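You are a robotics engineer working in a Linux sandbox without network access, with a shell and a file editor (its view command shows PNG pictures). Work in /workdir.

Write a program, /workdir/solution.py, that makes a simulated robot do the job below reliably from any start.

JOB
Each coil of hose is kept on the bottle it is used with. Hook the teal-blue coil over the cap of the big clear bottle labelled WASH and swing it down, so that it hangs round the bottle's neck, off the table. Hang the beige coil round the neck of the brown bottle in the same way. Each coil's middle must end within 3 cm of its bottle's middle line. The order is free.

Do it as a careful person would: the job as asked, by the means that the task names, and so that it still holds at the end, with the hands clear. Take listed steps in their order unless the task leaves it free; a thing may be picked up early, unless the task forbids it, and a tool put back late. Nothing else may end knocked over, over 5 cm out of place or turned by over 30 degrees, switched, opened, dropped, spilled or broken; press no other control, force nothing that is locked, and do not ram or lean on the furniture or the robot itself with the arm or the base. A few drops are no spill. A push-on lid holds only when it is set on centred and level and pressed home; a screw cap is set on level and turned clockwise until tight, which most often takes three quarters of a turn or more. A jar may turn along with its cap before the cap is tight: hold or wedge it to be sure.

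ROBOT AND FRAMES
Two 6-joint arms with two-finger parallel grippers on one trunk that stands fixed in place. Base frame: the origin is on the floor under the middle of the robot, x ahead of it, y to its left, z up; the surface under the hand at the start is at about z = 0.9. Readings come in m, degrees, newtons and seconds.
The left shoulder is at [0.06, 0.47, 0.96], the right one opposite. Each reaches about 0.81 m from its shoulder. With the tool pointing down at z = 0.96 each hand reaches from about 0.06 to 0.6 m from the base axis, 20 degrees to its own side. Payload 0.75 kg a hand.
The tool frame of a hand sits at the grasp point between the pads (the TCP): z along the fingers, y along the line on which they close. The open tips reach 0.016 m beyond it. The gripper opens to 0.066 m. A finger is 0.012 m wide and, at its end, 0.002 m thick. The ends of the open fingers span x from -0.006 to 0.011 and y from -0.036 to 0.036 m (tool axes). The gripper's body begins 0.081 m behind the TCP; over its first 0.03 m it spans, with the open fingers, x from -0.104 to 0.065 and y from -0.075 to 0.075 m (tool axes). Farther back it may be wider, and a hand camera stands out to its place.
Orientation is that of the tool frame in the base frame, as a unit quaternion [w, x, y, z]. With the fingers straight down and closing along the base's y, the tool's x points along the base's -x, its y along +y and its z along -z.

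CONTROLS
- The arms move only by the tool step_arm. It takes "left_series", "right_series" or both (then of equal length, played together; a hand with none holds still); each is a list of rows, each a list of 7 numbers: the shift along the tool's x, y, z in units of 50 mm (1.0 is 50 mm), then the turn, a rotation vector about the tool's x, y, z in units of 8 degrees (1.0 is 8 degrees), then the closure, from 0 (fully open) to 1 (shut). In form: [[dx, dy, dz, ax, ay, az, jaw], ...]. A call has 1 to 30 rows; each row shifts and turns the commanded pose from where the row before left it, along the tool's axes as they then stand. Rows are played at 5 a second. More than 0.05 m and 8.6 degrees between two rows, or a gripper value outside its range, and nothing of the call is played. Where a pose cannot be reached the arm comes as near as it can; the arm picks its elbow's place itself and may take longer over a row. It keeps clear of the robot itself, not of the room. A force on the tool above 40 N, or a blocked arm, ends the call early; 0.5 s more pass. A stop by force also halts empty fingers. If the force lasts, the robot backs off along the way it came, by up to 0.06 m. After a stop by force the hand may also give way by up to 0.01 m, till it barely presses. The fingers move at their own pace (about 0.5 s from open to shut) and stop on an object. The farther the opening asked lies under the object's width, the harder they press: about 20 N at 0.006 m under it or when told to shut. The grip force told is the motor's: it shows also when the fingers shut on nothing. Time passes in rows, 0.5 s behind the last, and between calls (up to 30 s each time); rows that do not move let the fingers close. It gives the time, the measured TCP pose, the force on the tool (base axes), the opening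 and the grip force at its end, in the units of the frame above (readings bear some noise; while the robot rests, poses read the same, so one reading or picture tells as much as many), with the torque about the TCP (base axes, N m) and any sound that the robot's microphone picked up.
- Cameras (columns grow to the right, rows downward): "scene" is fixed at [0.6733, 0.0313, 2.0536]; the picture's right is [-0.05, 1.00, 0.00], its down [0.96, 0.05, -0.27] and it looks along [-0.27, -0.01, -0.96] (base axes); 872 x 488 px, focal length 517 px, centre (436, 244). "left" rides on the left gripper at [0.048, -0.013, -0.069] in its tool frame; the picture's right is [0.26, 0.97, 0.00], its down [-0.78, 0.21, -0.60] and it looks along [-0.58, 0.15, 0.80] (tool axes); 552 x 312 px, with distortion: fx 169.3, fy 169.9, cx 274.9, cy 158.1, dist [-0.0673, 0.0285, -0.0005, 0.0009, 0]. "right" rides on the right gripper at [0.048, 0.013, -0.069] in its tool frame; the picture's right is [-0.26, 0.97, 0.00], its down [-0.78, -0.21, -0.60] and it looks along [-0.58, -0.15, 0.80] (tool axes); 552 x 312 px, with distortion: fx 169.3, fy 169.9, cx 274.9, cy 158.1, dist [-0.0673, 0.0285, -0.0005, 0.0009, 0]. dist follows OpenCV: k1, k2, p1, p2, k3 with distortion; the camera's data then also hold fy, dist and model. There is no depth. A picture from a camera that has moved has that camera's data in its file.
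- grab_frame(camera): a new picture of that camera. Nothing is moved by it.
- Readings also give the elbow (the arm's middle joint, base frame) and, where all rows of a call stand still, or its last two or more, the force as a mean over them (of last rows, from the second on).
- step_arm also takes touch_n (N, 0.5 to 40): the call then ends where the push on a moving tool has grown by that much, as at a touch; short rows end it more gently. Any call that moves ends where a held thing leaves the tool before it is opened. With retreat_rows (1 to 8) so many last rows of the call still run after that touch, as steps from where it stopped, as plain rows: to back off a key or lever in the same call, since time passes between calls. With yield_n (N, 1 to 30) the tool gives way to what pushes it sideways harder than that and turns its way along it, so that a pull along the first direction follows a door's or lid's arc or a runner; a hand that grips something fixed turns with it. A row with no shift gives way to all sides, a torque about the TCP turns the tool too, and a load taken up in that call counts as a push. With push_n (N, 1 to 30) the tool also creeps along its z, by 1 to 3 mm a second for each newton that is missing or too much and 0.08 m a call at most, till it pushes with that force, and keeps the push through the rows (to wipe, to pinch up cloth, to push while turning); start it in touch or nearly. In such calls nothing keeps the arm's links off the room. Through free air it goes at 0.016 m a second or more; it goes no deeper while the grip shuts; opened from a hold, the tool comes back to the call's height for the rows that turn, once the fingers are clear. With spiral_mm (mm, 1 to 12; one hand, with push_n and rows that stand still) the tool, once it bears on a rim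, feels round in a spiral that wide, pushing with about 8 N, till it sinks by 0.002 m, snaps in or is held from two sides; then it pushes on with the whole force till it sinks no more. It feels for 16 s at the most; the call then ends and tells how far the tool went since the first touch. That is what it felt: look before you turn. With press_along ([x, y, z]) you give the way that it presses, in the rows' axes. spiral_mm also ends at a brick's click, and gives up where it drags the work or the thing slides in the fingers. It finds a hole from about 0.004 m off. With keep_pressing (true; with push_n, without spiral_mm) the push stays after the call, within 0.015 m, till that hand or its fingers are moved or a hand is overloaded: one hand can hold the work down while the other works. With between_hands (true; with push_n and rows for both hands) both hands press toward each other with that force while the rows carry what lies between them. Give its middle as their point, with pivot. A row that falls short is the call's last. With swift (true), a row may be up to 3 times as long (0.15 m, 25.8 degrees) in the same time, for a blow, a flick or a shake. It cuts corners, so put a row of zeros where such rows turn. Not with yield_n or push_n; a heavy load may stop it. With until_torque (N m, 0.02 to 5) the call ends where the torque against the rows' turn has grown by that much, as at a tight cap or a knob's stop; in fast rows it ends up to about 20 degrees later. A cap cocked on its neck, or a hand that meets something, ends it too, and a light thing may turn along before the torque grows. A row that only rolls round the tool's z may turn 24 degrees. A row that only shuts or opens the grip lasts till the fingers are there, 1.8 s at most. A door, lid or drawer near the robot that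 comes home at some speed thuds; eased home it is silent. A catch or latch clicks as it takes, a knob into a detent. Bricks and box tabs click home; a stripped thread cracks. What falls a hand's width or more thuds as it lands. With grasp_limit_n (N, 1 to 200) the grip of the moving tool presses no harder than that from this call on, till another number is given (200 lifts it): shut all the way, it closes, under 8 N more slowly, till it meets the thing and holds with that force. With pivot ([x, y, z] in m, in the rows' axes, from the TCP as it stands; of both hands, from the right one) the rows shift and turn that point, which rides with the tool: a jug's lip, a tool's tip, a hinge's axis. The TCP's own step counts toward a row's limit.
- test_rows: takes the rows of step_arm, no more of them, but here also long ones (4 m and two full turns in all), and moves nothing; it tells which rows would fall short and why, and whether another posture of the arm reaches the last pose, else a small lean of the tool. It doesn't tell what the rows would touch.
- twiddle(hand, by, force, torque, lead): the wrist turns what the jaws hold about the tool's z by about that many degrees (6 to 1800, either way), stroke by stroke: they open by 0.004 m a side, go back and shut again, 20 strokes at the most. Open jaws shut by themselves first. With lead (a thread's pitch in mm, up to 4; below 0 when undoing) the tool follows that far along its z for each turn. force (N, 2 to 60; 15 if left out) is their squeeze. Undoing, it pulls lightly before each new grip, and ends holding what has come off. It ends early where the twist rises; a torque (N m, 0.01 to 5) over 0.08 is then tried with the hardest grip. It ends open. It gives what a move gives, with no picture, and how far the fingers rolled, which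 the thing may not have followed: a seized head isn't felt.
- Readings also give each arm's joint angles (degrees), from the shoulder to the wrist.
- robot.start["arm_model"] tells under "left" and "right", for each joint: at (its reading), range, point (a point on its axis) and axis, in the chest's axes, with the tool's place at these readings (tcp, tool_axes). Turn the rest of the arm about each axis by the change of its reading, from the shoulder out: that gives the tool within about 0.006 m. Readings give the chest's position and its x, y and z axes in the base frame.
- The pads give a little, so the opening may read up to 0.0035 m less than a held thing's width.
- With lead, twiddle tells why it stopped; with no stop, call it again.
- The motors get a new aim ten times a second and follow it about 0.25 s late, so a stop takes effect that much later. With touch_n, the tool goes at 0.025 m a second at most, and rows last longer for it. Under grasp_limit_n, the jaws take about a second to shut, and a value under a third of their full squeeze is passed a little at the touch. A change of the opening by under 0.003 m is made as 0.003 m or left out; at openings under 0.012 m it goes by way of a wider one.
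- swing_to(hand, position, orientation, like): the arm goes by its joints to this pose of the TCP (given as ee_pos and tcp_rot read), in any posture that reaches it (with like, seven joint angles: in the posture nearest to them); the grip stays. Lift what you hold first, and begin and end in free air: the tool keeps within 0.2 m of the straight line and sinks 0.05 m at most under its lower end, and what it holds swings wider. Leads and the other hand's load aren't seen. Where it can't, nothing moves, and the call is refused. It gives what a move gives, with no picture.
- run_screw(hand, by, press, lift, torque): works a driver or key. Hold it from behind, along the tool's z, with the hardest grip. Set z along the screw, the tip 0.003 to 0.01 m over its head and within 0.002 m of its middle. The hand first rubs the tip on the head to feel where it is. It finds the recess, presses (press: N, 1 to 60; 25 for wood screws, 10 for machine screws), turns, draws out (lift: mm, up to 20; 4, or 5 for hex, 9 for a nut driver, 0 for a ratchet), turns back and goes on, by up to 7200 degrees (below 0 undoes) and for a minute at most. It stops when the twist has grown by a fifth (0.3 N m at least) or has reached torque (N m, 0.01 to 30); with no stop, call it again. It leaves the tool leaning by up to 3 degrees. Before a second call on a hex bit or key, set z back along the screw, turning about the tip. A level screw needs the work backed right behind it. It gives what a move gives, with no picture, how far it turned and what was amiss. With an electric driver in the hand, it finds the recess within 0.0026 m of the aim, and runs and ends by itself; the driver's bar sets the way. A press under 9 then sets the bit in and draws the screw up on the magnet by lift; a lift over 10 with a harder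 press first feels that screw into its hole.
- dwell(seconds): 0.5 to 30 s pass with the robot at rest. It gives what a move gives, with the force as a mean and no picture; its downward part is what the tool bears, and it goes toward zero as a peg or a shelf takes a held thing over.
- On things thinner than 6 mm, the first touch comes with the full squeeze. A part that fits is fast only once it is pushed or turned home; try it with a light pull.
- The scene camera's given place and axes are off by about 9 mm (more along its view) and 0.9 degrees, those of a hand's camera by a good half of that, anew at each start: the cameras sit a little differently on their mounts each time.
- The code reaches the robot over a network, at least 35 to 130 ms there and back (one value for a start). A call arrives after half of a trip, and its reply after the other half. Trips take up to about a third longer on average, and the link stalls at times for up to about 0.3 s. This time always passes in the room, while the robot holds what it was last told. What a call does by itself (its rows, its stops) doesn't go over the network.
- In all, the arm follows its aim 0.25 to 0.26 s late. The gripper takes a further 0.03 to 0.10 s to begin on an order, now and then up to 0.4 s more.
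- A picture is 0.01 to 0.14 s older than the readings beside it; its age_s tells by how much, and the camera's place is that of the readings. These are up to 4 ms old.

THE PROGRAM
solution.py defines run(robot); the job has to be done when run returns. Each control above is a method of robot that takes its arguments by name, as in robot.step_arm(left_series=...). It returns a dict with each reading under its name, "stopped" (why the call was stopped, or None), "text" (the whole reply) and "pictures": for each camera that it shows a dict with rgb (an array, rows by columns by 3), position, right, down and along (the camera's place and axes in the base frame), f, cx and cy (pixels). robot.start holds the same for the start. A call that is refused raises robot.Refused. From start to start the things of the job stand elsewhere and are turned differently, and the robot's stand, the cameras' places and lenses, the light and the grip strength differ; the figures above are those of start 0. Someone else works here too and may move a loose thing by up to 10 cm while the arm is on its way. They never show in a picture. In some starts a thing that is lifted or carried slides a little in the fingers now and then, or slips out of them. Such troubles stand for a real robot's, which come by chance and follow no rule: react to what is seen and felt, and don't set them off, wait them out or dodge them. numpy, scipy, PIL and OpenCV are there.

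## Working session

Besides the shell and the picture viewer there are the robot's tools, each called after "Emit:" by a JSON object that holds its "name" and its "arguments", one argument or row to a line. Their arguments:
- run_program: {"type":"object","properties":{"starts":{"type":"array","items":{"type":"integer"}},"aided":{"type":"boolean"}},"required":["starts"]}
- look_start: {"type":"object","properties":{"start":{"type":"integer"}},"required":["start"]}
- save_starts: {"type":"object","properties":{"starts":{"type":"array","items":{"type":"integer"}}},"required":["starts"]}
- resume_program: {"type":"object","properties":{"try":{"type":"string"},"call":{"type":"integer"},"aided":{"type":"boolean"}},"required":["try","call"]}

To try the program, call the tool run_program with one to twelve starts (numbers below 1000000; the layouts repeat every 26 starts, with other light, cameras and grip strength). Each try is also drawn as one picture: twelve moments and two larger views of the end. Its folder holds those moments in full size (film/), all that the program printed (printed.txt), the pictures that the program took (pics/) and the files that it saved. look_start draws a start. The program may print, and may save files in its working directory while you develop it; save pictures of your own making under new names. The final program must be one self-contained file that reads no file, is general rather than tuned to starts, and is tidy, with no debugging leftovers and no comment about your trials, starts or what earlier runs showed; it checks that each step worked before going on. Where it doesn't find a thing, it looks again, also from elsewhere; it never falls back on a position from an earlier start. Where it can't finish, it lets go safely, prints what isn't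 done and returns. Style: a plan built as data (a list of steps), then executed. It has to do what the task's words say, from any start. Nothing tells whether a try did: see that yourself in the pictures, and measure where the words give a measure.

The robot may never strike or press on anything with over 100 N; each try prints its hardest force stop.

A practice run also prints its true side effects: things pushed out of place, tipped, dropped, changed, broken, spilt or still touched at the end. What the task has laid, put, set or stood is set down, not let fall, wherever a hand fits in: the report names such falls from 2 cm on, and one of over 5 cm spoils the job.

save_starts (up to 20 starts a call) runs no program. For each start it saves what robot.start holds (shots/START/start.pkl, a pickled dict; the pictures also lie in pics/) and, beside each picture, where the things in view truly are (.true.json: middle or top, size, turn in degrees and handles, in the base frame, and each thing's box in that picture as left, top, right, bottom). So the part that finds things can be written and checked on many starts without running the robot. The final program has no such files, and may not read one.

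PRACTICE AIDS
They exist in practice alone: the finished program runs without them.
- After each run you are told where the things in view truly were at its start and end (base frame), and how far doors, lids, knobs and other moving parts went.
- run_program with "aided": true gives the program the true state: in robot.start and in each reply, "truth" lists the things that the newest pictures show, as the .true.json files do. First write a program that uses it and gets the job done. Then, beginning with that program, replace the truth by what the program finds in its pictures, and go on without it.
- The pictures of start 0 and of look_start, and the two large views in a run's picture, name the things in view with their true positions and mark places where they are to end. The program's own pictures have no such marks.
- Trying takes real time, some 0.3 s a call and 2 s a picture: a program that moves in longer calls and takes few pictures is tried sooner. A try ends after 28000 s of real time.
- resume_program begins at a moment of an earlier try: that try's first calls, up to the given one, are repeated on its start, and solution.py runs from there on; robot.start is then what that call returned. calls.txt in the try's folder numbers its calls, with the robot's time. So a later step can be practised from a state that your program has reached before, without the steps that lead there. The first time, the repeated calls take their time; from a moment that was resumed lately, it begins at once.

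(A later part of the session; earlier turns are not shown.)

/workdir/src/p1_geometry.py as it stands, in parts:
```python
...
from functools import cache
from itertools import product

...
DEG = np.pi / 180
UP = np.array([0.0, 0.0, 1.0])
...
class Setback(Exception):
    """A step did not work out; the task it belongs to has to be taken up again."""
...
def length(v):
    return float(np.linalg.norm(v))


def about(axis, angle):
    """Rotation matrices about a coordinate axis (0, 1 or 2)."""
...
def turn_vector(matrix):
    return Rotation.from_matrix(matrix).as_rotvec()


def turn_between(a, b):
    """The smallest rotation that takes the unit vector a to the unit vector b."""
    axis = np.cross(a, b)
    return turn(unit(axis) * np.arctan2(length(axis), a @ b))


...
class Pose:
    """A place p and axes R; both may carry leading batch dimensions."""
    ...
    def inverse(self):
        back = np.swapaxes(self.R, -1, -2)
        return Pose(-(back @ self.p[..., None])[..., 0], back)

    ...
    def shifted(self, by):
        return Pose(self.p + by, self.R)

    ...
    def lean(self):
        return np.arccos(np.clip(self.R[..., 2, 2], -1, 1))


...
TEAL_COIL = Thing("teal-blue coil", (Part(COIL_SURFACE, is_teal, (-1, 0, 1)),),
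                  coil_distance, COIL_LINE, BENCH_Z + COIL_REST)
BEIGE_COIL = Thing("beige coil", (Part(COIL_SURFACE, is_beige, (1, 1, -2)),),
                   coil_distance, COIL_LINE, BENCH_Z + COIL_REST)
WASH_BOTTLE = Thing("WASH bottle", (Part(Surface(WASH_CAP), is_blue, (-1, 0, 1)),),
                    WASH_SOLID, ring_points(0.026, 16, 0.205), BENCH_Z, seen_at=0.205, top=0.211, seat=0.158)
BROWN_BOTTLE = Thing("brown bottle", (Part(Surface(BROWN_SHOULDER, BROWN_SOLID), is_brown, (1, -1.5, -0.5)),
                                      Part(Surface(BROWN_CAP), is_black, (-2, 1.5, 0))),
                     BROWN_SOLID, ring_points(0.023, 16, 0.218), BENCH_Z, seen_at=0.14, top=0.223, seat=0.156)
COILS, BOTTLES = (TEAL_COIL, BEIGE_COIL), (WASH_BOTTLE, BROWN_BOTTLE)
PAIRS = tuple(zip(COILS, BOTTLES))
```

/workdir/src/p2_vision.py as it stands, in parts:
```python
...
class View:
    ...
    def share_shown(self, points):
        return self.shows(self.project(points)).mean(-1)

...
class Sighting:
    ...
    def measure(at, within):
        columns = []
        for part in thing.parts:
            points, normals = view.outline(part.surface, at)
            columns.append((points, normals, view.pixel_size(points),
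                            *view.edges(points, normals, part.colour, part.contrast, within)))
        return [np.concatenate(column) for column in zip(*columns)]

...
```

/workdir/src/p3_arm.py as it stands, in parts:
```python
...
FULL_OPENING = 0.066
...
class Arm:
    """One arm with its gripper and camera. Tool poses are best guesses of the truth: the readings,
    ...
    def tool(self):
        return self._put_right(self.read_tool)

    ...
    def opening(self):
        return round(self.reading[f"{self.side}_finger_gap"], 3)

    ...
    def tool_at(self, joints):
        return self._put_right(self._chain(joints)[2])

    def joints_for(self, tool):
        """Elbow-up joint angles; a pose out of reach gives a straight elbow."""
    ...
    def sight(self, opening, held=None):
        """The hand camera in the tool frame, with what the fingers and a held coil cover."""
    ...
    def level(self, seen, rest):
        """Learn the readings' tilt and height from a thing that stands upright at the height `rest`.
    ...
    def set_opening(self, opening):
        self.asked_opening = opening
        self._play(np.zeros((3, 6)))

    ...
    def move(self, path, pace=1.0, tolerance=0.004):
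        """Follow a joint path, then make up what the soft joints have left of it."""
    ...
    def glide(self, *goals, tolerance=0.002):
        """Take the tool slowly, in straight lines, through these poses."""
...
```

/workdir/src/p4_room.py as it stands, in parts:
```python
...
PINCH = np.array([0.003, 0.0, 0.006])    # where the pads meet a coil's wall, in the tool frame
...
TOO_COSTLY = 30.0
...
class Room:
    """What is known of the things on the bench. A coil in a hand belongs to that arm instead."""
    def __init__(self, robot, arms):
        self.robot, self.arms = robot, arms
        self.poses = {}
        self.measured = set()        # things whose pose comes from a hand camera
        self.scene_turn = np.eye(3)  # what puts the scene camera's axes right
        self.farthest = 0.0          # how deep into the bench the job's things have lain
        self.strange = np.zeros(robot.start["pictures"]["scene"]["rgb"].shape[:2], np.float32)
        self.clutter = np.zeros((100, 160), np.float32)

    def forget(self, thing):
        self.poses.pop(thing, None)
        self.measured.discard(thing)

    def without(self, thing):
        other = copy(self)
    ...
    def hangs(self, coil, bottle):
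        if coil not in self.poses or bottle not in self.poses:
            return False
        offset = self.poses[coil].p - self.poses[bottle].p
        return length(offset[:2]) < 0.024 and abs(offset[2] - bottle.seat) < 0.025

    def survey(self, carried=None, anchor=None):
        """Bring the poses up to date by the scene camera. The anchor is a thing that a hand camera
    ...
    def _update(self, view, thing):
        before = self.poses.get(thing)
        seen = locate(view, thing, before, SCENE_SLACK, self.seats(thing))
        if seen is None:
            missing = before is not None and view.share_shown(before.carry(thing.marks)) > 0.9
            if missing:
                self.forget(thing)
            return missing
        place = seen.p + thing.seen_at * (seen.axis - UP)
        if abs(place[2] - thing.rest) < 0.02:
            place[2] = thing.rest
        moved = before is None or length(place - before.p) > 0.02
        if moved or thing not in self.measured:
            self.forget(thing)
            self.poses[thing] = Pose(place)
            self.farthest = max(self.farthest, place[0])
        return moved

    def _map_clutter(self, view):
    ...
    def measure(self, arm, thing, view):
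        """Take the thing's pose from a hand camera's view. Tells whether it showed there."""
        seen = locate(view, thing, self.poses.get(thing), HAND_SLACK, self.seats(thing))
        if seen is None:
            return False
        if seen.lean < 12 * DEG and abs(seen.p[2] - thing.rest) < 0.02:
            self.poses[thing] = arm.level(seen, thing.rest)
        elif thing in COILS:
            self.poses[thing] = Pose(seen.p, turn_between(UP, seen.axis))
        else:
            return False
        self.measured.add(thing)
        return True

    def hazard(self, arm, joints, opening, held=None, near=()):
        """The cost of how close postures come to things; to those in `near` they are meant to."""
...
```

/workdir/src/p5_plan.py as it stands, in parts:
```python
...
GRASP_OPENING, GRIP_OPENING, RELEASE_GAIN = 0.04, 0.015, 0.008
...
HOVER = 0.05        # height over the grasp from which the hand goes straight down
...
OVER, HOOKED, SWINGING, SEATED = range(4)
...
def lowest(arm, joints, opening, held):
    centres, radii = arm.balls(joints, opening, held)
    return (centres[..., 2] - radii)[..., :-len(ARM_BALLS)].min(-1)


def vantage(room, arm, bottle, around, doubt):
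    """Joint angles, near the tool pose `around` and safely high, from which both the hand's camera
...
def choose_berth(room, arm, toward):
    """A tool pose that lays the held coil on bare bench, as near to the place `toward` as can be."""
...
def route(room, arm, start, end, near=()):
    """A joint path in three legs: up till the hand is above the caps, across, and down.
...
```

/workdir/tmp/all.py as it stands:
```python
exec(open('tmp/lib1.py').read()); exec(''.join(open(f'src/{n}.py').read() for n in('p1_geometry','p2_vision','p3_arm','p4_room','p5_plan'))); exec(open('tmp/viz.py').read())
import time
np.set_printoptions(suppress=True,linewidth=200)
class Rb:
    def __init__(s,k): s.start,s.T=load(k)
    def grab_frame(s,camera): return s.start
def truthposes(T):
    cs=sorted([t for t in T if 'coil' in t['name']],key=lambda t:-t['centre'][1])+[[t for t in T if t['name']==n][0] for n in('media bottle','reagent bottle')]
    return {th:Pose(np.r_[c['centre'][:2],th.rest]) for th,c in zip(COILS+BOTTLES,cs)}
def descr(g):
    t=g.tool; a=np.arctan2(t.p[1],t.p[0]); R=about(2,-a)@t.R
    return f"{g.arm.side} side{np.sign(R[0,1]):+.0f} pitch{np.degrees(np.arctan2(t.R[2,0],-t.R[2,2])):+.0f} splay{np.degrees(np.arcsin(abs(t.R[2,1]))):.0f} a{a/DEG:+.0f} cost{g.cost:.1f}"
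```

View /workdir/tmp/c0.png

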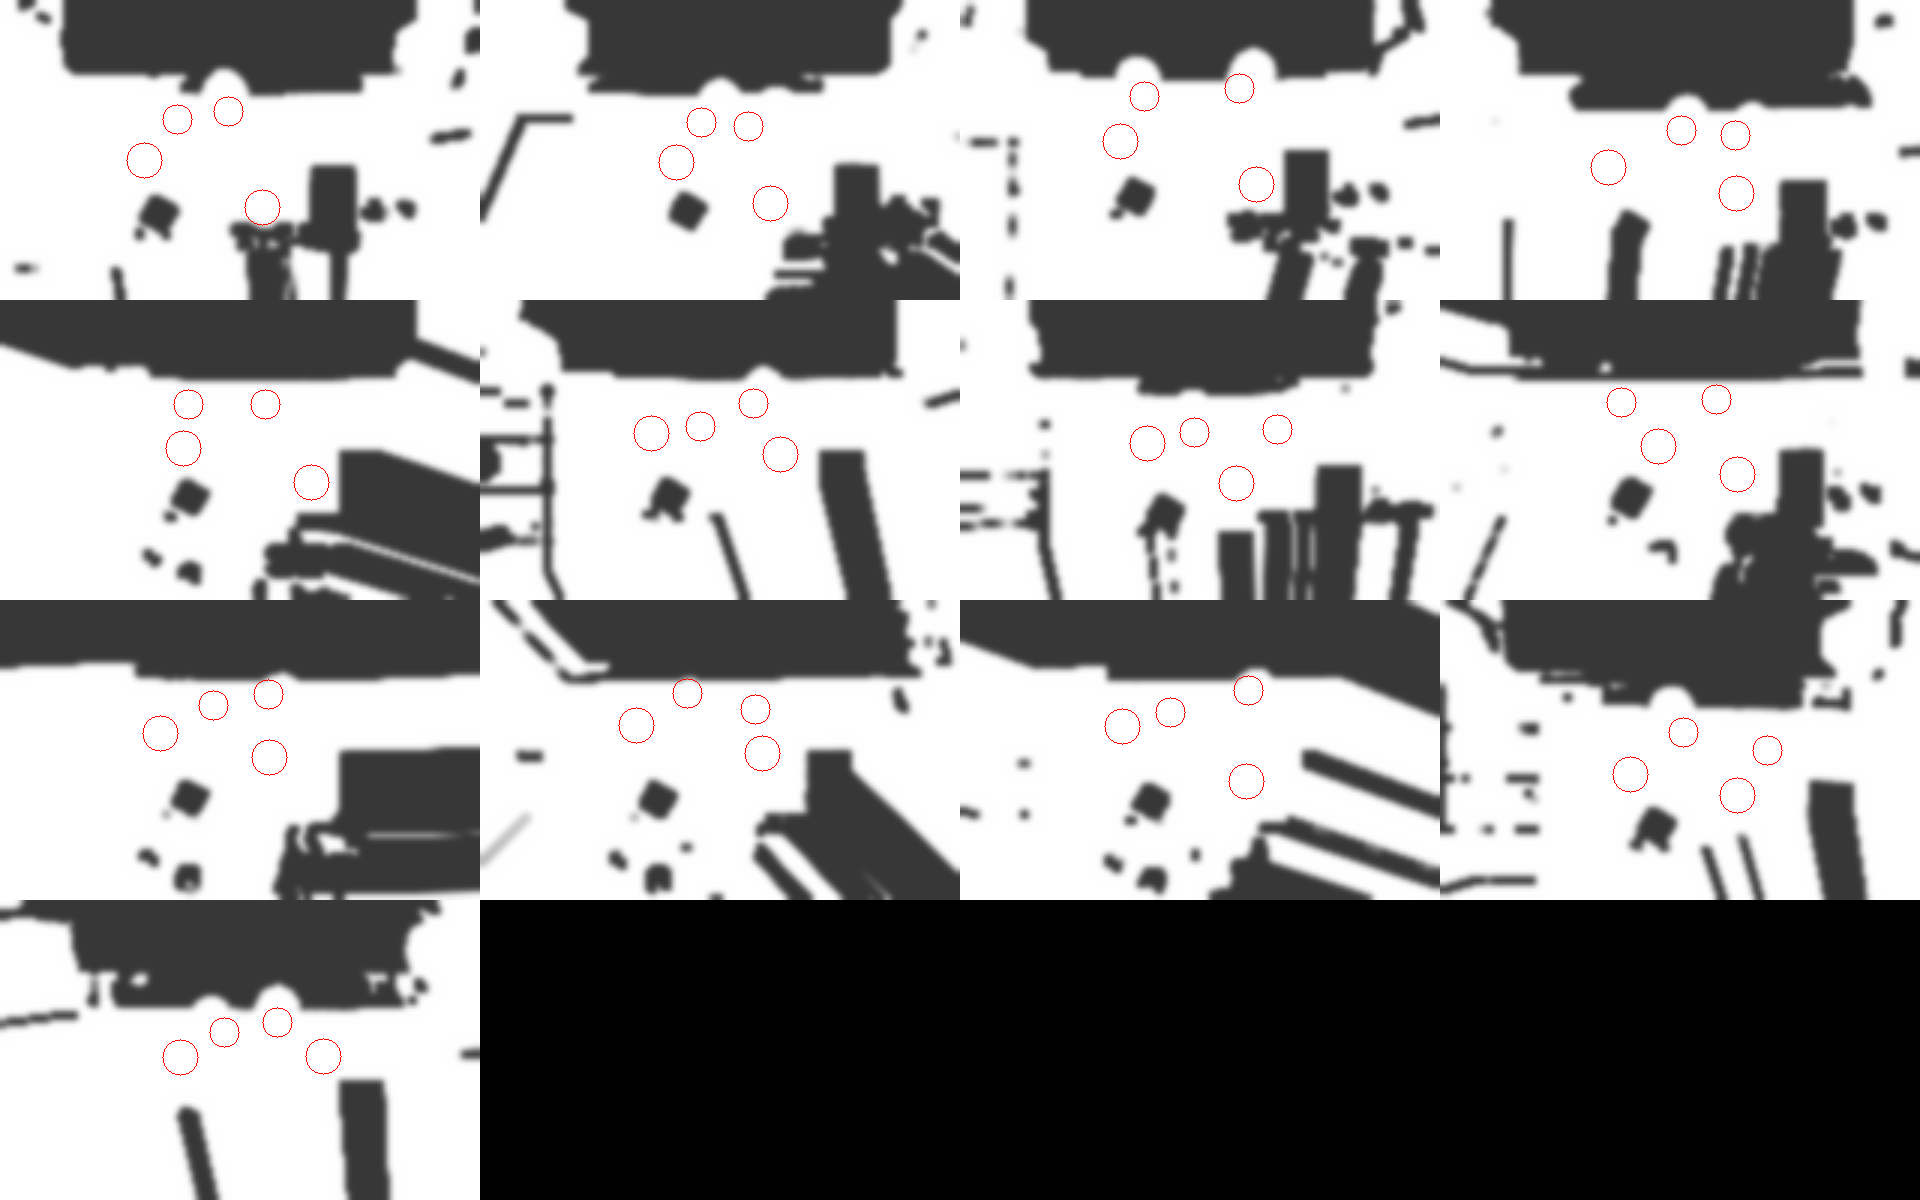

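```bash
cd /workdir && python - <<'E'
s=open('/workdir/src/p4_room.py').read()
s=s.replace('''        self.scene_turn = np.eye(3) ''','''        self.overseen = set()        # things that the scene camera has seen where they now are
        self.scene_turn = np.eye(3) ''')
s=s.replace('''        self.measured.discard(thing)
''','''        self.measured.discard(thing)
        self.overseen.discard(thing)
''')
s=s.replace("missing = before is not None and view.share_shown(before.carry(thing.marks)) > 0.9","missing = thing in self.overseen and view.share_shown(before.carry(thing.marks)) > 0.9")
s=s.replace('''            self.farthest = max(self.farthest, place[0])
        return moved''','''            self.farthest = max(self.farthest, place[0])
        self.overseen.add(thing)
        return moved''')
s=s.replace('''        if seen.lean < 12 * DEG and abs(seen.p[2] - thing.rest) < 0.02:
            self.poses[thing] = arm.level(seen, thing.rest)
        elif thing in COILS:
            self.poses[thing] = Pose(seen.p, turn_between(UP, seen.axis))
        else:
            return False
        self.measured.add(thing)
        return True
''','''        stands = seen.lean < 12 * DEG and abs(seen.p[2] - thing.rest) < 0.025
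        if not stands and thing in BOTTLES:
            return False
        close = length(seen.p + thing.top * UP - view.pose.p) < 0.27
        if not stands:
            self.poses[thing] = Pose(seen.p, turn_between(UP, seen.axis))
        else:
            self.poses[thing] = arm.level(seen, thing.rest) if close else Pose(np.r_[seen.p[:2], thing.rest])
        self.farthest = max(self.farthest, seen.p[0])
        if close:
            self.measured.add(thing)
        return True
''')
open('/workdir/src/p4_room.py','w').write(s)
E
cat > src/p6_job.py <<'E'
# ---------------------------------------------------------------- the job

LOOKOUTS = np.array([(15, 0, 70, 0, 85, 0), (55, 0, 70, 0, 85, 0), (45, -8, 76, 0, 108, 0)]) * DEG  # of the right arm


class Job:
    """The steps. Each takes the coil and its bottle, and raises Setback if it has not worked."""

    def __init__(self, robot):
        self.arms = [Arm(robot, side) for side in ("left", "right")]
        self.room = Room(robot, self.arms)
        self.arm = self.arms[0]
        self.grasp = self.swing = None
        self.tries_in_this_grip = 0

    def _travel(self, joints, near=(), stay_high=False):
        legs = route(self.room, self.arm, self.arm.joints, joints, near)
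        self.arm.move(np.vstack(legs[:2] if stay_high else legs))

    def _use(self, arm):
        if arm is not self.arm:
            self.park()
            self.arm = arm

    def _look(self, coil, target=None, needed=True):
        """Measure a held coil and the target by the hand's camera, and see that nothing has moved."""
        arm, room = self.arm, self.room
        carried = None if arm.held is None else coil
        before, seen = room.poses.get(target), False
        if carried or target:
            view = arm.view()
            if carried:
                measure_in_hand(arm, coil, view)
            seen = target and room.measure(arm, target, view)
        moved = room.survey(carried, target if seen else None)
        if seen and length(room.poses[target].p - before.p) > 0.05:
            moved.append(target)
        if moved:
            raise Setback(f"the {moved[0].name} is no longer where it was")
        if target and needed and not seen:
            room.forget(target)
            raise Setback(f"the {target.name} does not show in the hand's camera")

    def _clear(self, tool, opening, near):
        """These tool poses, if the arm can take them without touching anything."""
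        joints = self.arm.joints_for(tool)
        if np.max(self.room.hazard(self.arm, joints, opening, near=[near])) > TOO_COSTLY:
            raise Setback(f"the {self.arm.side} hand has no room by the {near.name}")
        return tool

    def _over_coil(self, coil, height):
        pose = self.room.poses[coil]
        return self._clear((pose @ self.grasp.tool).shifted(height * pose.axis), GRASP_OPENING, coil)

    def _hanging(self, bottle, key):
        return self._clear(self.room.poses[bottle] @ self.swing[key] @ self.arm.held.inverse(), self.arm.opening, bottle)

    def find(self, coil, bottle):
        """Look by the scene camera, and by the hands' cameras for what it does not show."""
        carried = None if self.arm.held is None else coil
        lookouts = list(product([self.arm] if carried else self.arms, LOOKOUTS))
        self.room.survey(carried)
        while missing := [thing for thing in (bottle, coil) if thing not in self.room.poses and thing is not carried]:
            if not lookouts:
                raise Setback(f"the {missing[0].name} is not to be seen")
            arm, joints = lookouts.pop(0)
            self._use(arm)
            self._travel(joints * [-np.sign(arm.shoulder[1]), 1, 1, 1, 1, 1])
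            view = arm.view()
            view.hidden = arm.sight(arm.opening, arm.held).hidden
            for thing in missing:
                self.room.measure(arm, thing, view)
            self.room.survey(carried)

    def gauge(self, coil, bottle):
        """Measure the bottle from close above; that also puts the scene camera right."""
        if bottle not in self.room.measured:
            grasp = choose_grasp(self.room, coil, bottle)
            self._use(grasp.arm)
            self.arm.set_opening(GRASP_OPENING)
            over = self.room.poses[bottle] @ grasp.swing[OVER] @ grasp.held.inverse()
            self._travel(vantage(self.room, self.arm, bottle, over, 0.025))
            self._look(coil, bottle)

    def approach(self, coil, bottle):
        self.grasp = choose_grasp(self.room, coil, bottle)
        self._use(self.grasp.arm)
        self.arm.set_opening(GRASP_OPENING)
        for stay_high in (True, False):
            self._travel(self.arm.joints_for(self._over_coil(coil, HOVER)), [coil], stay_high)
            self._look(coil, None if stay_high else coil)

    def take(self, coil, bottle):
        """Straddle the coil's wall and shut the fingers on it."""
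        arm = self.arm
        if length(arm.tool.p - self._over_coil(coil, HOVER).p) > 0.012:
            arm.glide(self._over_coil(coil, HOVER))
        arm.glide(self._over_coil(coil, 0.03))
        self._look(coil, coil)
        for height in (0.01, 0):
            arm.glide(self._over_coil(coil, height))
        arm.set_opening(0)
        if not arm.grips_wall:
            arm.set_opening(GRASP_OPENING)
            raise Setback(f"the fingers have missed the {coil.name}")
        arm.held, self.tries_in_this_grip = self.grasp.held, 0
        self.room.forget(coil)

    def lift(self, coil, bottle):
        self.arm.glide(self.arm.tool.shifted(HOVER * UP), tolerance=0.008)
        self._look(coil)

    def carry(self, coil, bottle):
        """Bring the coil over its bottle and measure both."""
        self.tries_in_this_grip += 1
        self.swing, cost = choose_swing(self.room, self.arm, self.arm.held, bottle)
        if cost > TOO_COSTLY:
            self.tries_in_this_grip = TRIES_IN_A_GRIP
            raise Setback(f"the {coil.name} cannot be hung in this grip")
        self._travel(vantage(self.room, self.arm, bottle, self._hanging(bottle, OVER), 0.008))
        self._look(coil, bottle)

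    def hook(self, coil, bottle):
        """Lower the tilted coil till its low side is behind the cap."""
        for key in (OVER, HOOKED):
            self.arm.glide(self._hanging(bottle, key))
            self._look(coil, bottle if key == OVER else None, needed=False)

    def swing_down(self, coil, bottle):
        self.arm.glide(self._hanging(bottle, SWINGING), self._hanging(bottle, SEATED))

    def let_go(self, coil, bottle):
        """Open just enough, and draw the fingers out the way they came."""
        arm = self.arm
        way_out = [self._hanging(bottle, key) for key in (SWINGING, HOOKED, OVER)]
        arm.held = None
        arm.set_opening(arm.opening + RELEASE_GAIN + 0.002)
        arm.glide(*way_out, tolerance=0.008)
        arm.set_opening(FULL_OPENING)
        self.room.poses[coil] = Pose(self.room.poses[bottle].p + bottle.seat * UP)
        if not self.room.measure(arm, coil, arm.view()):
            self.room.forget(coil)

    def park(self, coil=None, bottle=None):
        if np.abs(self.arm.joints - self.arm.home).max() > 5 * DEG:
            self._travel(self.arm.home, COILS + BOTTLES)

    def verify(self, coil, bottle):
        if coil not in self.room.overseen:
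            self.room.survey()
        if coil not in self.room.overseen:
            self.room.forget(coil)
        self.find(coil, bottle)
        if not self.room.hangs(coil, bottle):
            raise Setback(f"the {coil.name} does not hang on the {bottle.name}")

    def back_off(self, coil, bottle):
        """Go straight up from wherever the hand is."""
        rising = route(self.room, self.arm, self.arm.joints, self.arm.joints, COILS + BOTTLES)[0]
        if len(rising) > 1:
            self.arm.move(rising, 0.6, 0.01)

    def lay_down(self, coil, bottle):
        """Put the held coil on the bench, near its bottle, where either hand can take it anew."""
        arm = self.arm
        berth = choose_berth(self.room, arm, self.room.poses.get(bottle, arm.tool).p)
        self._travel(arm.joints_for(berth.shifted(HOVER * UP)))
        for height in (0.012, 0):
            arm.glide(berth.shifted(height * UP))
        arm.held = None
        arm.set_opening(GRASP_OPENING)
        arm.glide(berth.shifted(HOVER * UP), tolerance=0.008)

    def remedy(self, give_up):
        """The actions that take a coil's task up again after a setback, or wind it up safely."""
        if not self.arm.grips_wall:
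            self.arm.held = None
        if self.arm.held is None:
            return (Job.back_off,) + ((Job.park,) if give_up else TAKE + HANG + FINISH)
        if self.tries_in_this_grip < TRIES_IN_A_GRIP and not give_up:
            return (Job.back_off, Job.find) + HANG + FINISH
        return (Job.back_off, Job.lay_down, Job.park) + (() if give_up else TAKE + HANG + FINISH)


TAKE = (Job.find, Job.gauge, Job.approach, Job.take, Job.lift)
HANG = (Job.carry, Job.hook, Job.swing_down, Job.let_go)
FINISH = (Job.park, Job.verify)
TRIES_IN_A_GRIP, SETBACKS_FOR_A_COIL = 4, 12


@dataclass(frozen=True)
class Step:
    action: callable
    coil: Thing
    bottle: Thing


def make_plan():
    """Hang one coil after the other, then see that both still hang."""
    return ([Step(action, *pair) for pair in PAIRS for action in TAKE + HANG + FINISH]
            + [Step(Job.verify, *pair) for pair in PAIRS])


def execute(job, plan, refused):
    pending, setbacks = list(plan), Counter()
    while pending:
        step = pending.pop(0)
        if step.action in TAKE[1:] + HANG and job.room.hangs(step.coil, step.bottle):
            continue
        try:
            step.action(job, step.coil, step.bottle)
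        except (Setback, refused) as setback:
            print(f"{step.action.__name__}: {setback}")
            setbacks[step.coil] += 1
            excess_ = setbacks[step.coil] - SETBACKS_FOR_A_COIL
            remedy = job.remedy(excess_ >= 0) if excess_ < 4 else ()
            pending = ([Step(action, step.coil, step.bottle) for action in remedy]
                       + list(dropwhile(lambda later: later.coil is step.coil, pending)))


def run(robot):
    job = Job(robot)
    execute(job, make_plan(), robot.Refused)
    for coil, bottle in PAIRS:
        if job.room.hangs(coil, bottle):
            offset = length((job.room.poses[coil].p - job.room.poses[bottle].p)[:2])
            print(f"Done: the {coil.name} hangs on the {bottle.name}, {1000 * offset:.0f} mm from its middle line.")
        else:
            print(f"Not done: the {coil.name} does not hang on the {bottle.name}.")
E
sed -i 's/from itertools import product/from itertools import dropwhile, product/' src/p1_geometry.py
cat > src/dev.py <<'E'


# ================= development harness
import pickle, time, traceback, json
np.set_printoptions(suppress=True, linewidth=250)
_LOG = open("dev.txt", "w")
_S = dict(n=0, truth=None, job=None, views=[], calls=[], t=0)
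def _p(*a): print(*a, file=_LOG, flush=True)
def _mm(v): return np.round(np.asarray(v) * 1000, 1).tolist()
def _true(thing, near):
    name = {TEAL_COIL: "tied hose coil", BEIGE_COIL: "tied hose coil", WASH_BOTTLE: "bottle cap", BROWN_BOTTLE: "bottle cap"}[thing]
    c = [t for t in _S["truth"] or [] if t["name"] == name]
    return min(c, key=lambda t: length(np.array(t["centre"]) - near), default=None)
def _err(thing, pose):
    p = pose.p + {WASH_BOTTLE: 0.199, BROWN_BOTTLE: 0.213}.get(thing, 0) * pose.axis
    t = _true(thing, p)
    return f"at {np.round(p, 3).tolist()} lean {pose.lean / DEG:.1f}" + (f" ERR {_mm(p - t['centre'])} truetilt {t['tilt']}" if t else "")
class _Robot:
    def __init__(s, r): s.r = r; s.start = r.start; s.Refused = r.Refused
    def grab_frame(s, camera):
        o = s.r.grab_frame(camera=camera); _S["truth"] = o.get("truth") or _S["truth"]; _S["pic"] = o["pictures"][camera]; _S["n"] += 1; _S["cam"] = camera
        return o
    def step_arm(s, **k):
        o = s.r.step_arm(**k); h = list(k)[0].split("_")[0]; _S["t"] = o["time_s"]
        a = [x for x in _S["job"].arms if x.side == h][0]
        _S["calls"].append(dict(side=h, rows=k[h + "_series"], aim=a.aim.copy(), heading=a.heading.copy(), r={x: y for x, y in o.items() if x not in ("pictures", "truth")}))
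        ex = [l for l in o["text"].split("\n") if not l.startswith(("left_", "right_", "chest", "time", "left joints allow", "right joints allow"))]
        _p(f"      call {h} t={o['time_s']} rows={len(k[h + '_series'])} p={o[h + '_ee_pos']} F={length(o[h + '_wrist_force']):.0f} gap={o[h + '_finger_gap']}", ex or "")
        return o
_fit0, _locate0, _mih0, _measure0, _move0, _survey0, _cg0, _cs0 = fit, locate, measure_in_hand, Room.measure, Arm.move, Room.survey, choose_grasp, choose_swing
def _rec(view, thing, pose, tag):
    _S["views"].append(dict(n=_S["n"], cam=_S["cam"], pic=_S["pic"], pose=(view.pose.p, view.pose.R), white=view.white, hidden=np.packbits(view.hidden), thing=thing.name,
                            seen=None if pose is None else (pose.p, pose.R), tag=tag, truth=_S["truth"], t=_S["t"]))
def fit(view, thing, pose, slack):
    o = _fit0(view, thing, pose, slack); _S.setdefault("fits", []).append(o); return o
def _best():
    f = max(_S.get("fits") or [None], key=lambda f: f.score if f else 0); _S["fits"] = []
    return (f"score {f.score:.2f} (sup {f.support:.2f} shown {f.shown:.2f} n {f.count})" if f else "nofit")
def locate(view, thing, guess, slack, elsewhere=()):
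    _S["fits"] = []; o = _locate0(view, thing, guess, slack, elsewhere); b = _best(); _rec(view, thing, o, "locate")
    if _S["cam"] != "scene" or o is None or guess is None or length(o.p - guess.p) > 0.012:
        _p(f"    pic{_S['n']} {_S['cam']} {thing.name}: {b}", _err(thing, o) if o is not None else "NOT FOUND")
    return o
def measure_in_hand(arm, coil, view):
    _S["fits"] = []; h0 = arm.held; hid = view.hidden
    try: _mih0(arm, coil, view)
    finally:
        v = copy(view); v.hidden = hid; _rec(v, coil, arm.tool @ arm.held, "hand")
        _p(f"    pic{_S['n']} in hand: {_best()} {_err(coil, arm.tool @ arm.held)} change {_mm(arm.held.p - h0.p)} {np.round(turn_vector(h0.R.T @ arm.held.R) / DEG, 1)} pinch {_mm((arm.held.inverse() @ Pose(PINCH)).p)}")
def _measure(s, arm, thing, view):
    o = _measure0(s, arm, thing, view)
    if o: _p(f"      -> {_err(thing, s.poses[thing])} skew {np.round(turn_vector(arm.skew) / DEG, 1)} lift {arm.lift * 1000:.1f}")
    return o
def _move(s, path, pace=1.0, tolerance=0.004):
    try: _move0(s, path, pace, tolerance)
    finally: _p(f"     move miss {_mm(s.tool.p - s.tool_at(path[-1]).p)} q {np.round(s.joints / DEG)}")
def choose_grasp(room, coil, bottle):
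    g = _cg0(room, coil, bottle); t = g.tool; a = np.arctan2(t.p[1], t.p[0]); R = about(2, -a) @ t.R
    _p(f"    grasp {g.arm.side} side{np.sign(R[0,1]):+.0f} pitch{np.degrees(np.arctan2(t.R[2,0],-t.R[2,2])):+.0f} splay{np.degrees(np.arcsin(abs(t.R[2,1]))):.0f} a{a/DEG:+.0f} cost{g.cost:.1f}")
    return g
def choose_swing(room, arm, held, bottle, step=10):
    sw, c = _cs0(room, arm, held, bottle, step)
    if step == 10: _p(f"    swing cost {c:.1f} tilt {sw[0].lean / DEG:.0f} up {(sw[0].R.T @ UP)[:2].round(2)} off {length(sw.p[3, :2]) * 1000:.0f}")
    return sw, c
Room.measure, Arm.move = _measure, _move
def _wrap(f):
    def g(job, coil=None, bottle=None):
        _p(f"== {f.__name__} {coil.name if coil else ''} t={_S['t']} cpu={time.process_time() - _S['c0']:.0f}")
        try: return f(job, coil, bottle)
        except Setback as e: _p("!! SETBACK", e); raise
    g.__name__ = f.__name__
    return g
for _n, _f in list(vars(Job).items()):
    if callable(_f) and not _n.startswith("_") and _n != "remedy": setattr(Job, _n, _wrap(_f))
TAKE, HANG, FINISH = (tuple(getattr(Job, f.__name__) for f in x) for x in (TAKE, HANG, FINISH))
_init0, _run0 = Job.__init__, run
def _init(s, robot): _init0(s, robot); _S["job"] = s; _p("mounts", [_mm(a.eye.pose.p - a.given_mount.p) for a in s.arms])
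Job.__init__ = _init
def run(robot):
    _S["c0"] = time.process_time()
    try: _run0(_Robot(robot))
    except Exception: traceback.print_exc(); _p(traceback.format_exc())
    pickle.dump(dict(views=_S["views"], calls=_S["calls"]), open("dev.pkl", "wb"))
E
cat > build.sh <<'E'
#!/bin/sh
cd /workdir
cat src/p1_geometry.py src/p2_vision.py src/p3_arm.py src/p4_room.py src/p5_plan.py src/p6_job.py > solution.py
[ "$1" = dev ] && cat src/dev.py >> solution.py
[ -n "$2" ] && cat "$2" >> solution.py
python -m py_compile solution.py && wc -l solution.py
E
chmod +x build.sh; ./build.sh dev
cat > tmp/t.py <<'E'
exec(open('tmp/all.py').read())
import sys
for s in map(int,sys.argv[1:]):
    rb=Rb(s); arms=[Arm(rb,h) for h in('left','right')]; room=Room(rb,arms); room.survey()
    room.poses=truthposes(rb.T)
    for coil,bottle in PAIRS:
        g=choose_grasp(room,coil,bottle); a=g.arm
        a.reading=dict(a.reading); a.reading[a.side+'_finger_gap']=.04
        t0=time.time()
        over=room.poses[bottle]@g.swing[OVER]@g.held.inverse()
        v=vantage(room,a,bottle,over,.025); t1=time.time()
        def rep(tag,legs,near=()):
            P=np.vstack(legs); T=a.tool_at(P); 
            print('   ',tag,[len(l) for l in legs],'haz %.1f'%room.hazard(a,P,a.opening,a.held,near).max(),'low across %.3f'%lowest(a,legs[1],a.opening,a.held).min(),'maxz %.3f maxx %.3f'%(T.p[:,2].max(),T.p[:,0].max()),'q2min %.0f'%(P[:,2].min()/DEG),'maxstep %.0f'%(np.abs(np.diff(P,axis=0)).max()/DEG), 'lean %.0f'%(0 if a.held is None else (T@a.held).lean.max()/DEG))
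        print(s,descr(g),'vant',np.round((a.tool_at(v).p-over.p)*1000),'%.1fs'%(t1-t0))
        rep('gauge',route(room,a,a.home,v)); pre=a.joints_for((room.poses[coil]@g.tool).shifted(HOVER*UP))
        rep('appr ',route(room,a,v,pre,[coil]),[coil])
        a.held=g.held; a.reading[a.side+'_finger_gap']=.015; room.forget(coil)
        v=vantage(room,a,bottle,over,.008); t0=time.time()
        rep('carry',route(room,a,pre,v)); print('     vant',np.round((a.tool_at(v).p-over.p)*1000),'%.1fs'%(time.time()-t0))
        a.held=None
        room.poses[coil]=Pose(room.poses[bottle].p+bottle.seat*UP)
E
OMP_NUM_THREADS=1 python tmp/t.py 0 3 5 11
```

```text
1382 solution.py
0 left side-1 pitch-48 splay10 a-157 cost3.1 vant [-30.  30.  20.] 0.0s
    gauge [2, 13, 0] haz 0.0 low across 1.148 maxz 1.198 maxx 0.320 q2min 72 maxstep 7 lean 0
    appr  [1, 11, 8] haz 0.0 low across 1.148 maxz 1.198 maxx 0.639 q2min 28 maxstep 3 lean 0
    carry [9, 12, 0] haz 0.9 low across 1.148 maxz 1.198 maxx 0.639 q2min 28 maxstep 4 lean 23
     vant [-60.  60.  20.] 0.9s
0 right side-1 pitch+15 splay0 a-125 cost0.4 vant [-60. -30.  20.] 0.0s
    gauge [2, 18, 0] haz 0.0 low across 1.150 maxz 1.219 maxx 0.321 q2min 67 maxstep 8 lean 0
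    appr  [1, 23, 8] haz 0.0 low across 1.148 maxz 1.219 maxx 0.503 q2min 47 maxstep 8 lean 0
    carry [9, 23, 0] haz 0.0 low across 1.148 maxz 1.219 maxx 0.503 q2min 36 maxstep 9 lean 28
     vant [ 0.  0. 20.] 1.7s
3 left side-1 pitch-48 splay0 a+176 cost2.2 vant [-30.  30.  20.] 0.0s
    gauge [2, 10, 0] haz 0.0 low across 1.148 maxz 1.197 maxx 0.366 q2min 79 maxstep 7 lean 0
    appr  [1, 10, 8] haz 0.2 low across 1.148 maxz 1.201 maxx 0.590 q2min 43 maxstep 4 lean 0
    carry [9, 11, 0] haz 1.6 low across 1.152 maxz 1.203 maxx 0.590 q2min 43 maxstep 4 lean 20
     vant [-60.  60.  20.] 1.0s
3 right side+1 pitch-40 splay0 a+93 cost0.6 vant [  0. -30.   0.] 0.0s
    gauge [2, 13, 0] haz 0.0 low across 1.148 maxz 1.190 maxx 0.374 q2min 59 maxstep 6 lean 0
    appr  [1, 14, 8] haz 0.0 low across 1.148 maxz 1.190 maxx 0.555 q2min 55 maxstep 7 lean 0
    carry [9, 14, 0] haz 0.0 low across 1.148 maxz 1.210 maxx 0.556 q2min 46 maxstep 6 lean 20
     vant [ 0. -0. 20.] 1.4s
5 left side+1 pitch+15 splay0 a+175 cost0.4 vant [-60.  -0.  45.] 0.0s
    gauge [2, 19, 0] haz 0.0 low across 1.156 maxz 1.239 maxx 0.317 q2min 42 maxstep 7 lean 0
    appr  [1, 28, 8] haz 0.0 low across 1.148 maxz 1.232 maxx 0.459 q2min 42 maxstep 9 lean 0
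    carry [9, 28, 0] haz 0.4 low across 1.148 maxz 1.232 maxx 0.459 q2min 44 maxstep 12 lean 28
     vant [-60.  30.  45.] 1.8s
5 right side-1 pitch+39 splay0 a-133 cost1.1 vant [-60. -30.  45.] 0.0s
    gauge [2, 20, 0] haz 0.0 low across 1.153 maxz 1.241 maxx 0.329 q2min 44 maxstep 7 lean 0
    appr  [1, 23, 8] haz 0.0 low across 1.148 maxz 1.241 maxx 0.409 q2min 44 maxstep 9 lean 0
    carry [9, 22, 0] haz 0.0 low across 1.147 maxz 1.216 maxx 0.407 q2min 46 maxstep 18 lean 37
     vant [-90. -30.  20.] 1.6s
11 left side+1 pitch+39 splay0 a-107 cost1.5 vant [-60.  30.   0.] 0.0s
    gauge [2, 16, 0] haz 0.0 low across 1.148 maxz 1.184 maxx 0.435 q2min 71 maxstep 8 lean 0
    appr  [1, 9, 8] haz 0.1 low across 1.148 maxz 1.192 maxx 0.635 q2min 39 maxstep 4 lean 0
    carry [9, 11, 0] haz 1.1 low across 1.150 maxz 1.217 maxx 0.635 q2min 40 maxstep 4 lean 25
     vant [-90.  30.  20.] 1.0s
11 right side+1 pitch-48 splay10 a-143 cost2.4 vant [-30.  -0.  -0.] 0.0s
    gauge [2, 15, 0] haz 0.0 low across 1.148 maxz 1.190 maxx 0.380 q2min 46 maxstep 6 lean 0
    appr  [1, 21, 8] haz 0.0 low across 1.148 maxz 1.190 maxx 0.534 q2min 35 maxstep 8 lean 0
    carry [9, 21, 0] haz 0.0 low across 1.148 maxz 1.210 maxx 0.534 q2min 36 maxstep 8 lean 23
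     vant [-60. -60.  20.] 1.7s
```

Emit:
{"name": "run_program", "arguments": {
  "starts": [5],
  "aided": true
}}

```text
start 5: the program ran to its end; ended at 225 s after 132 calls; force stops 0; side effects: none; picture: runs/008_start5/film.png
truly, at the start (base frame, m): tied hose coil middle [0.514, 0.201, 0.913], turned -173.0 degrees; media bottle middle [0.344, 0.111, 1.004], turned -62.0 degrees; tied hose coil middle [0.445, -0.228, 0.913], turned 152.0 degrees; reagent bottle middle [0.422, -0.064, 1.01], turned -25.0 degrees; beaker middle [0.564, 0.372, 0.94], turned -150.0 degrees; bottle cap middle [0.344, 0.111, 1.099], turned -62.0 degrees; record sheet middle [0.425, 0.725, 0.9], its own corners [[0.522, 0.879, 0.9], [0.312, 0.868, 0.9], [0.328, 0.571, 0.9], [0.538, 0.582, 0.9]], 100% lying open; note sheet middle [0.62, -0.42, 0.9], its own corners [[0.51, -0.354, 0.9], [0.52, -0.501, 0.9], [0.73, -0.486, 0.9], [0.72, -0.339, 0.9]], 100% lying open; retort stand middle [0.624, 0.402, 1.022], turned -90.0 degrees; upper stand clamp middle [0.704, 0.395, 1.075], slid to -0.0 (shut 0.0, open 0.06); paper towel middle [0.631, 0.578, 0.922], its own corners [[0.578, 0.538, 0.9], [0.584, 0.51, 0.947], [0.691, 0.631, 0.942], [0.686, 0.645, 0.908]], 24% lying open; pen middle [0.4, 0.791, 0.906], turned -170.0 degrees; bottle cap middle [0.421, -0.064, 1.113], turned -25.0 degrees; sample cup middle [0.655, 0.525, 0.923], turned -90.0 degrees; lower stand clamp middle [0.704, 0.395, 1.025], slid to -0.0 (shut -0.07, open 0.01)
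truly, at the end (base frame, m): tied hose coil middle [0.342, 0.105, 1.05], turned -114.0 degrees; media bottle middle [0.344, 0.111, 1.004], turned -62.0 degrees; tied hose coil middle [0.419, -0.062, 1.054], turned 37.0 degrees; reagent bottle middle [0.424, -0.064, 1.01], turned -28.0 degrees; beaker middle [0.564, 0.372, 0.94], turned -150.0 degrees; bottle cap middle [0.344, 0.111, 1.099], turned -62.0 degrees; record sheet middle [0.425, 0.725, 0.9], its own corners [[0.522, 0.879, 0.9], [0.312, 0.868, 0.9], [0.328, 0.571, 0.9], [0.538, 0.582, 0.9]], 100% lying open; note sheet middle [0.62, -0.42, 0.9], its own corners [[0.51, -0.354, 0.9], [0.52, -0.501, 0.9], [0.73, -0.486, 0.9], [0.72, -0.339, 0.9]], 100% lying open; retort stand middle [0.624, 0.402, 1.022], turned -90.0 degrees; bottle cap middle [0.424, -0.064, 1.113], turned -28.0 degrees
truly, parts that move: upper stand clamp slides from 0 (shut) to 60 (open) mm: -0 at the start, -0 to -0 on the way, -0 at the end; lower stand clamp slides from -70 (shut) to 10 (open) mm: -0 at the start, -0 to -0 on the way, -0 at the end
hook: the beige coil does not show in the hand
Done: the teal-blue coil hangs on the WASH bottle, 8 mm from its middle line.
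Done: the beige coil hangs on the brown bottle, 3 mm from its middle line.
```

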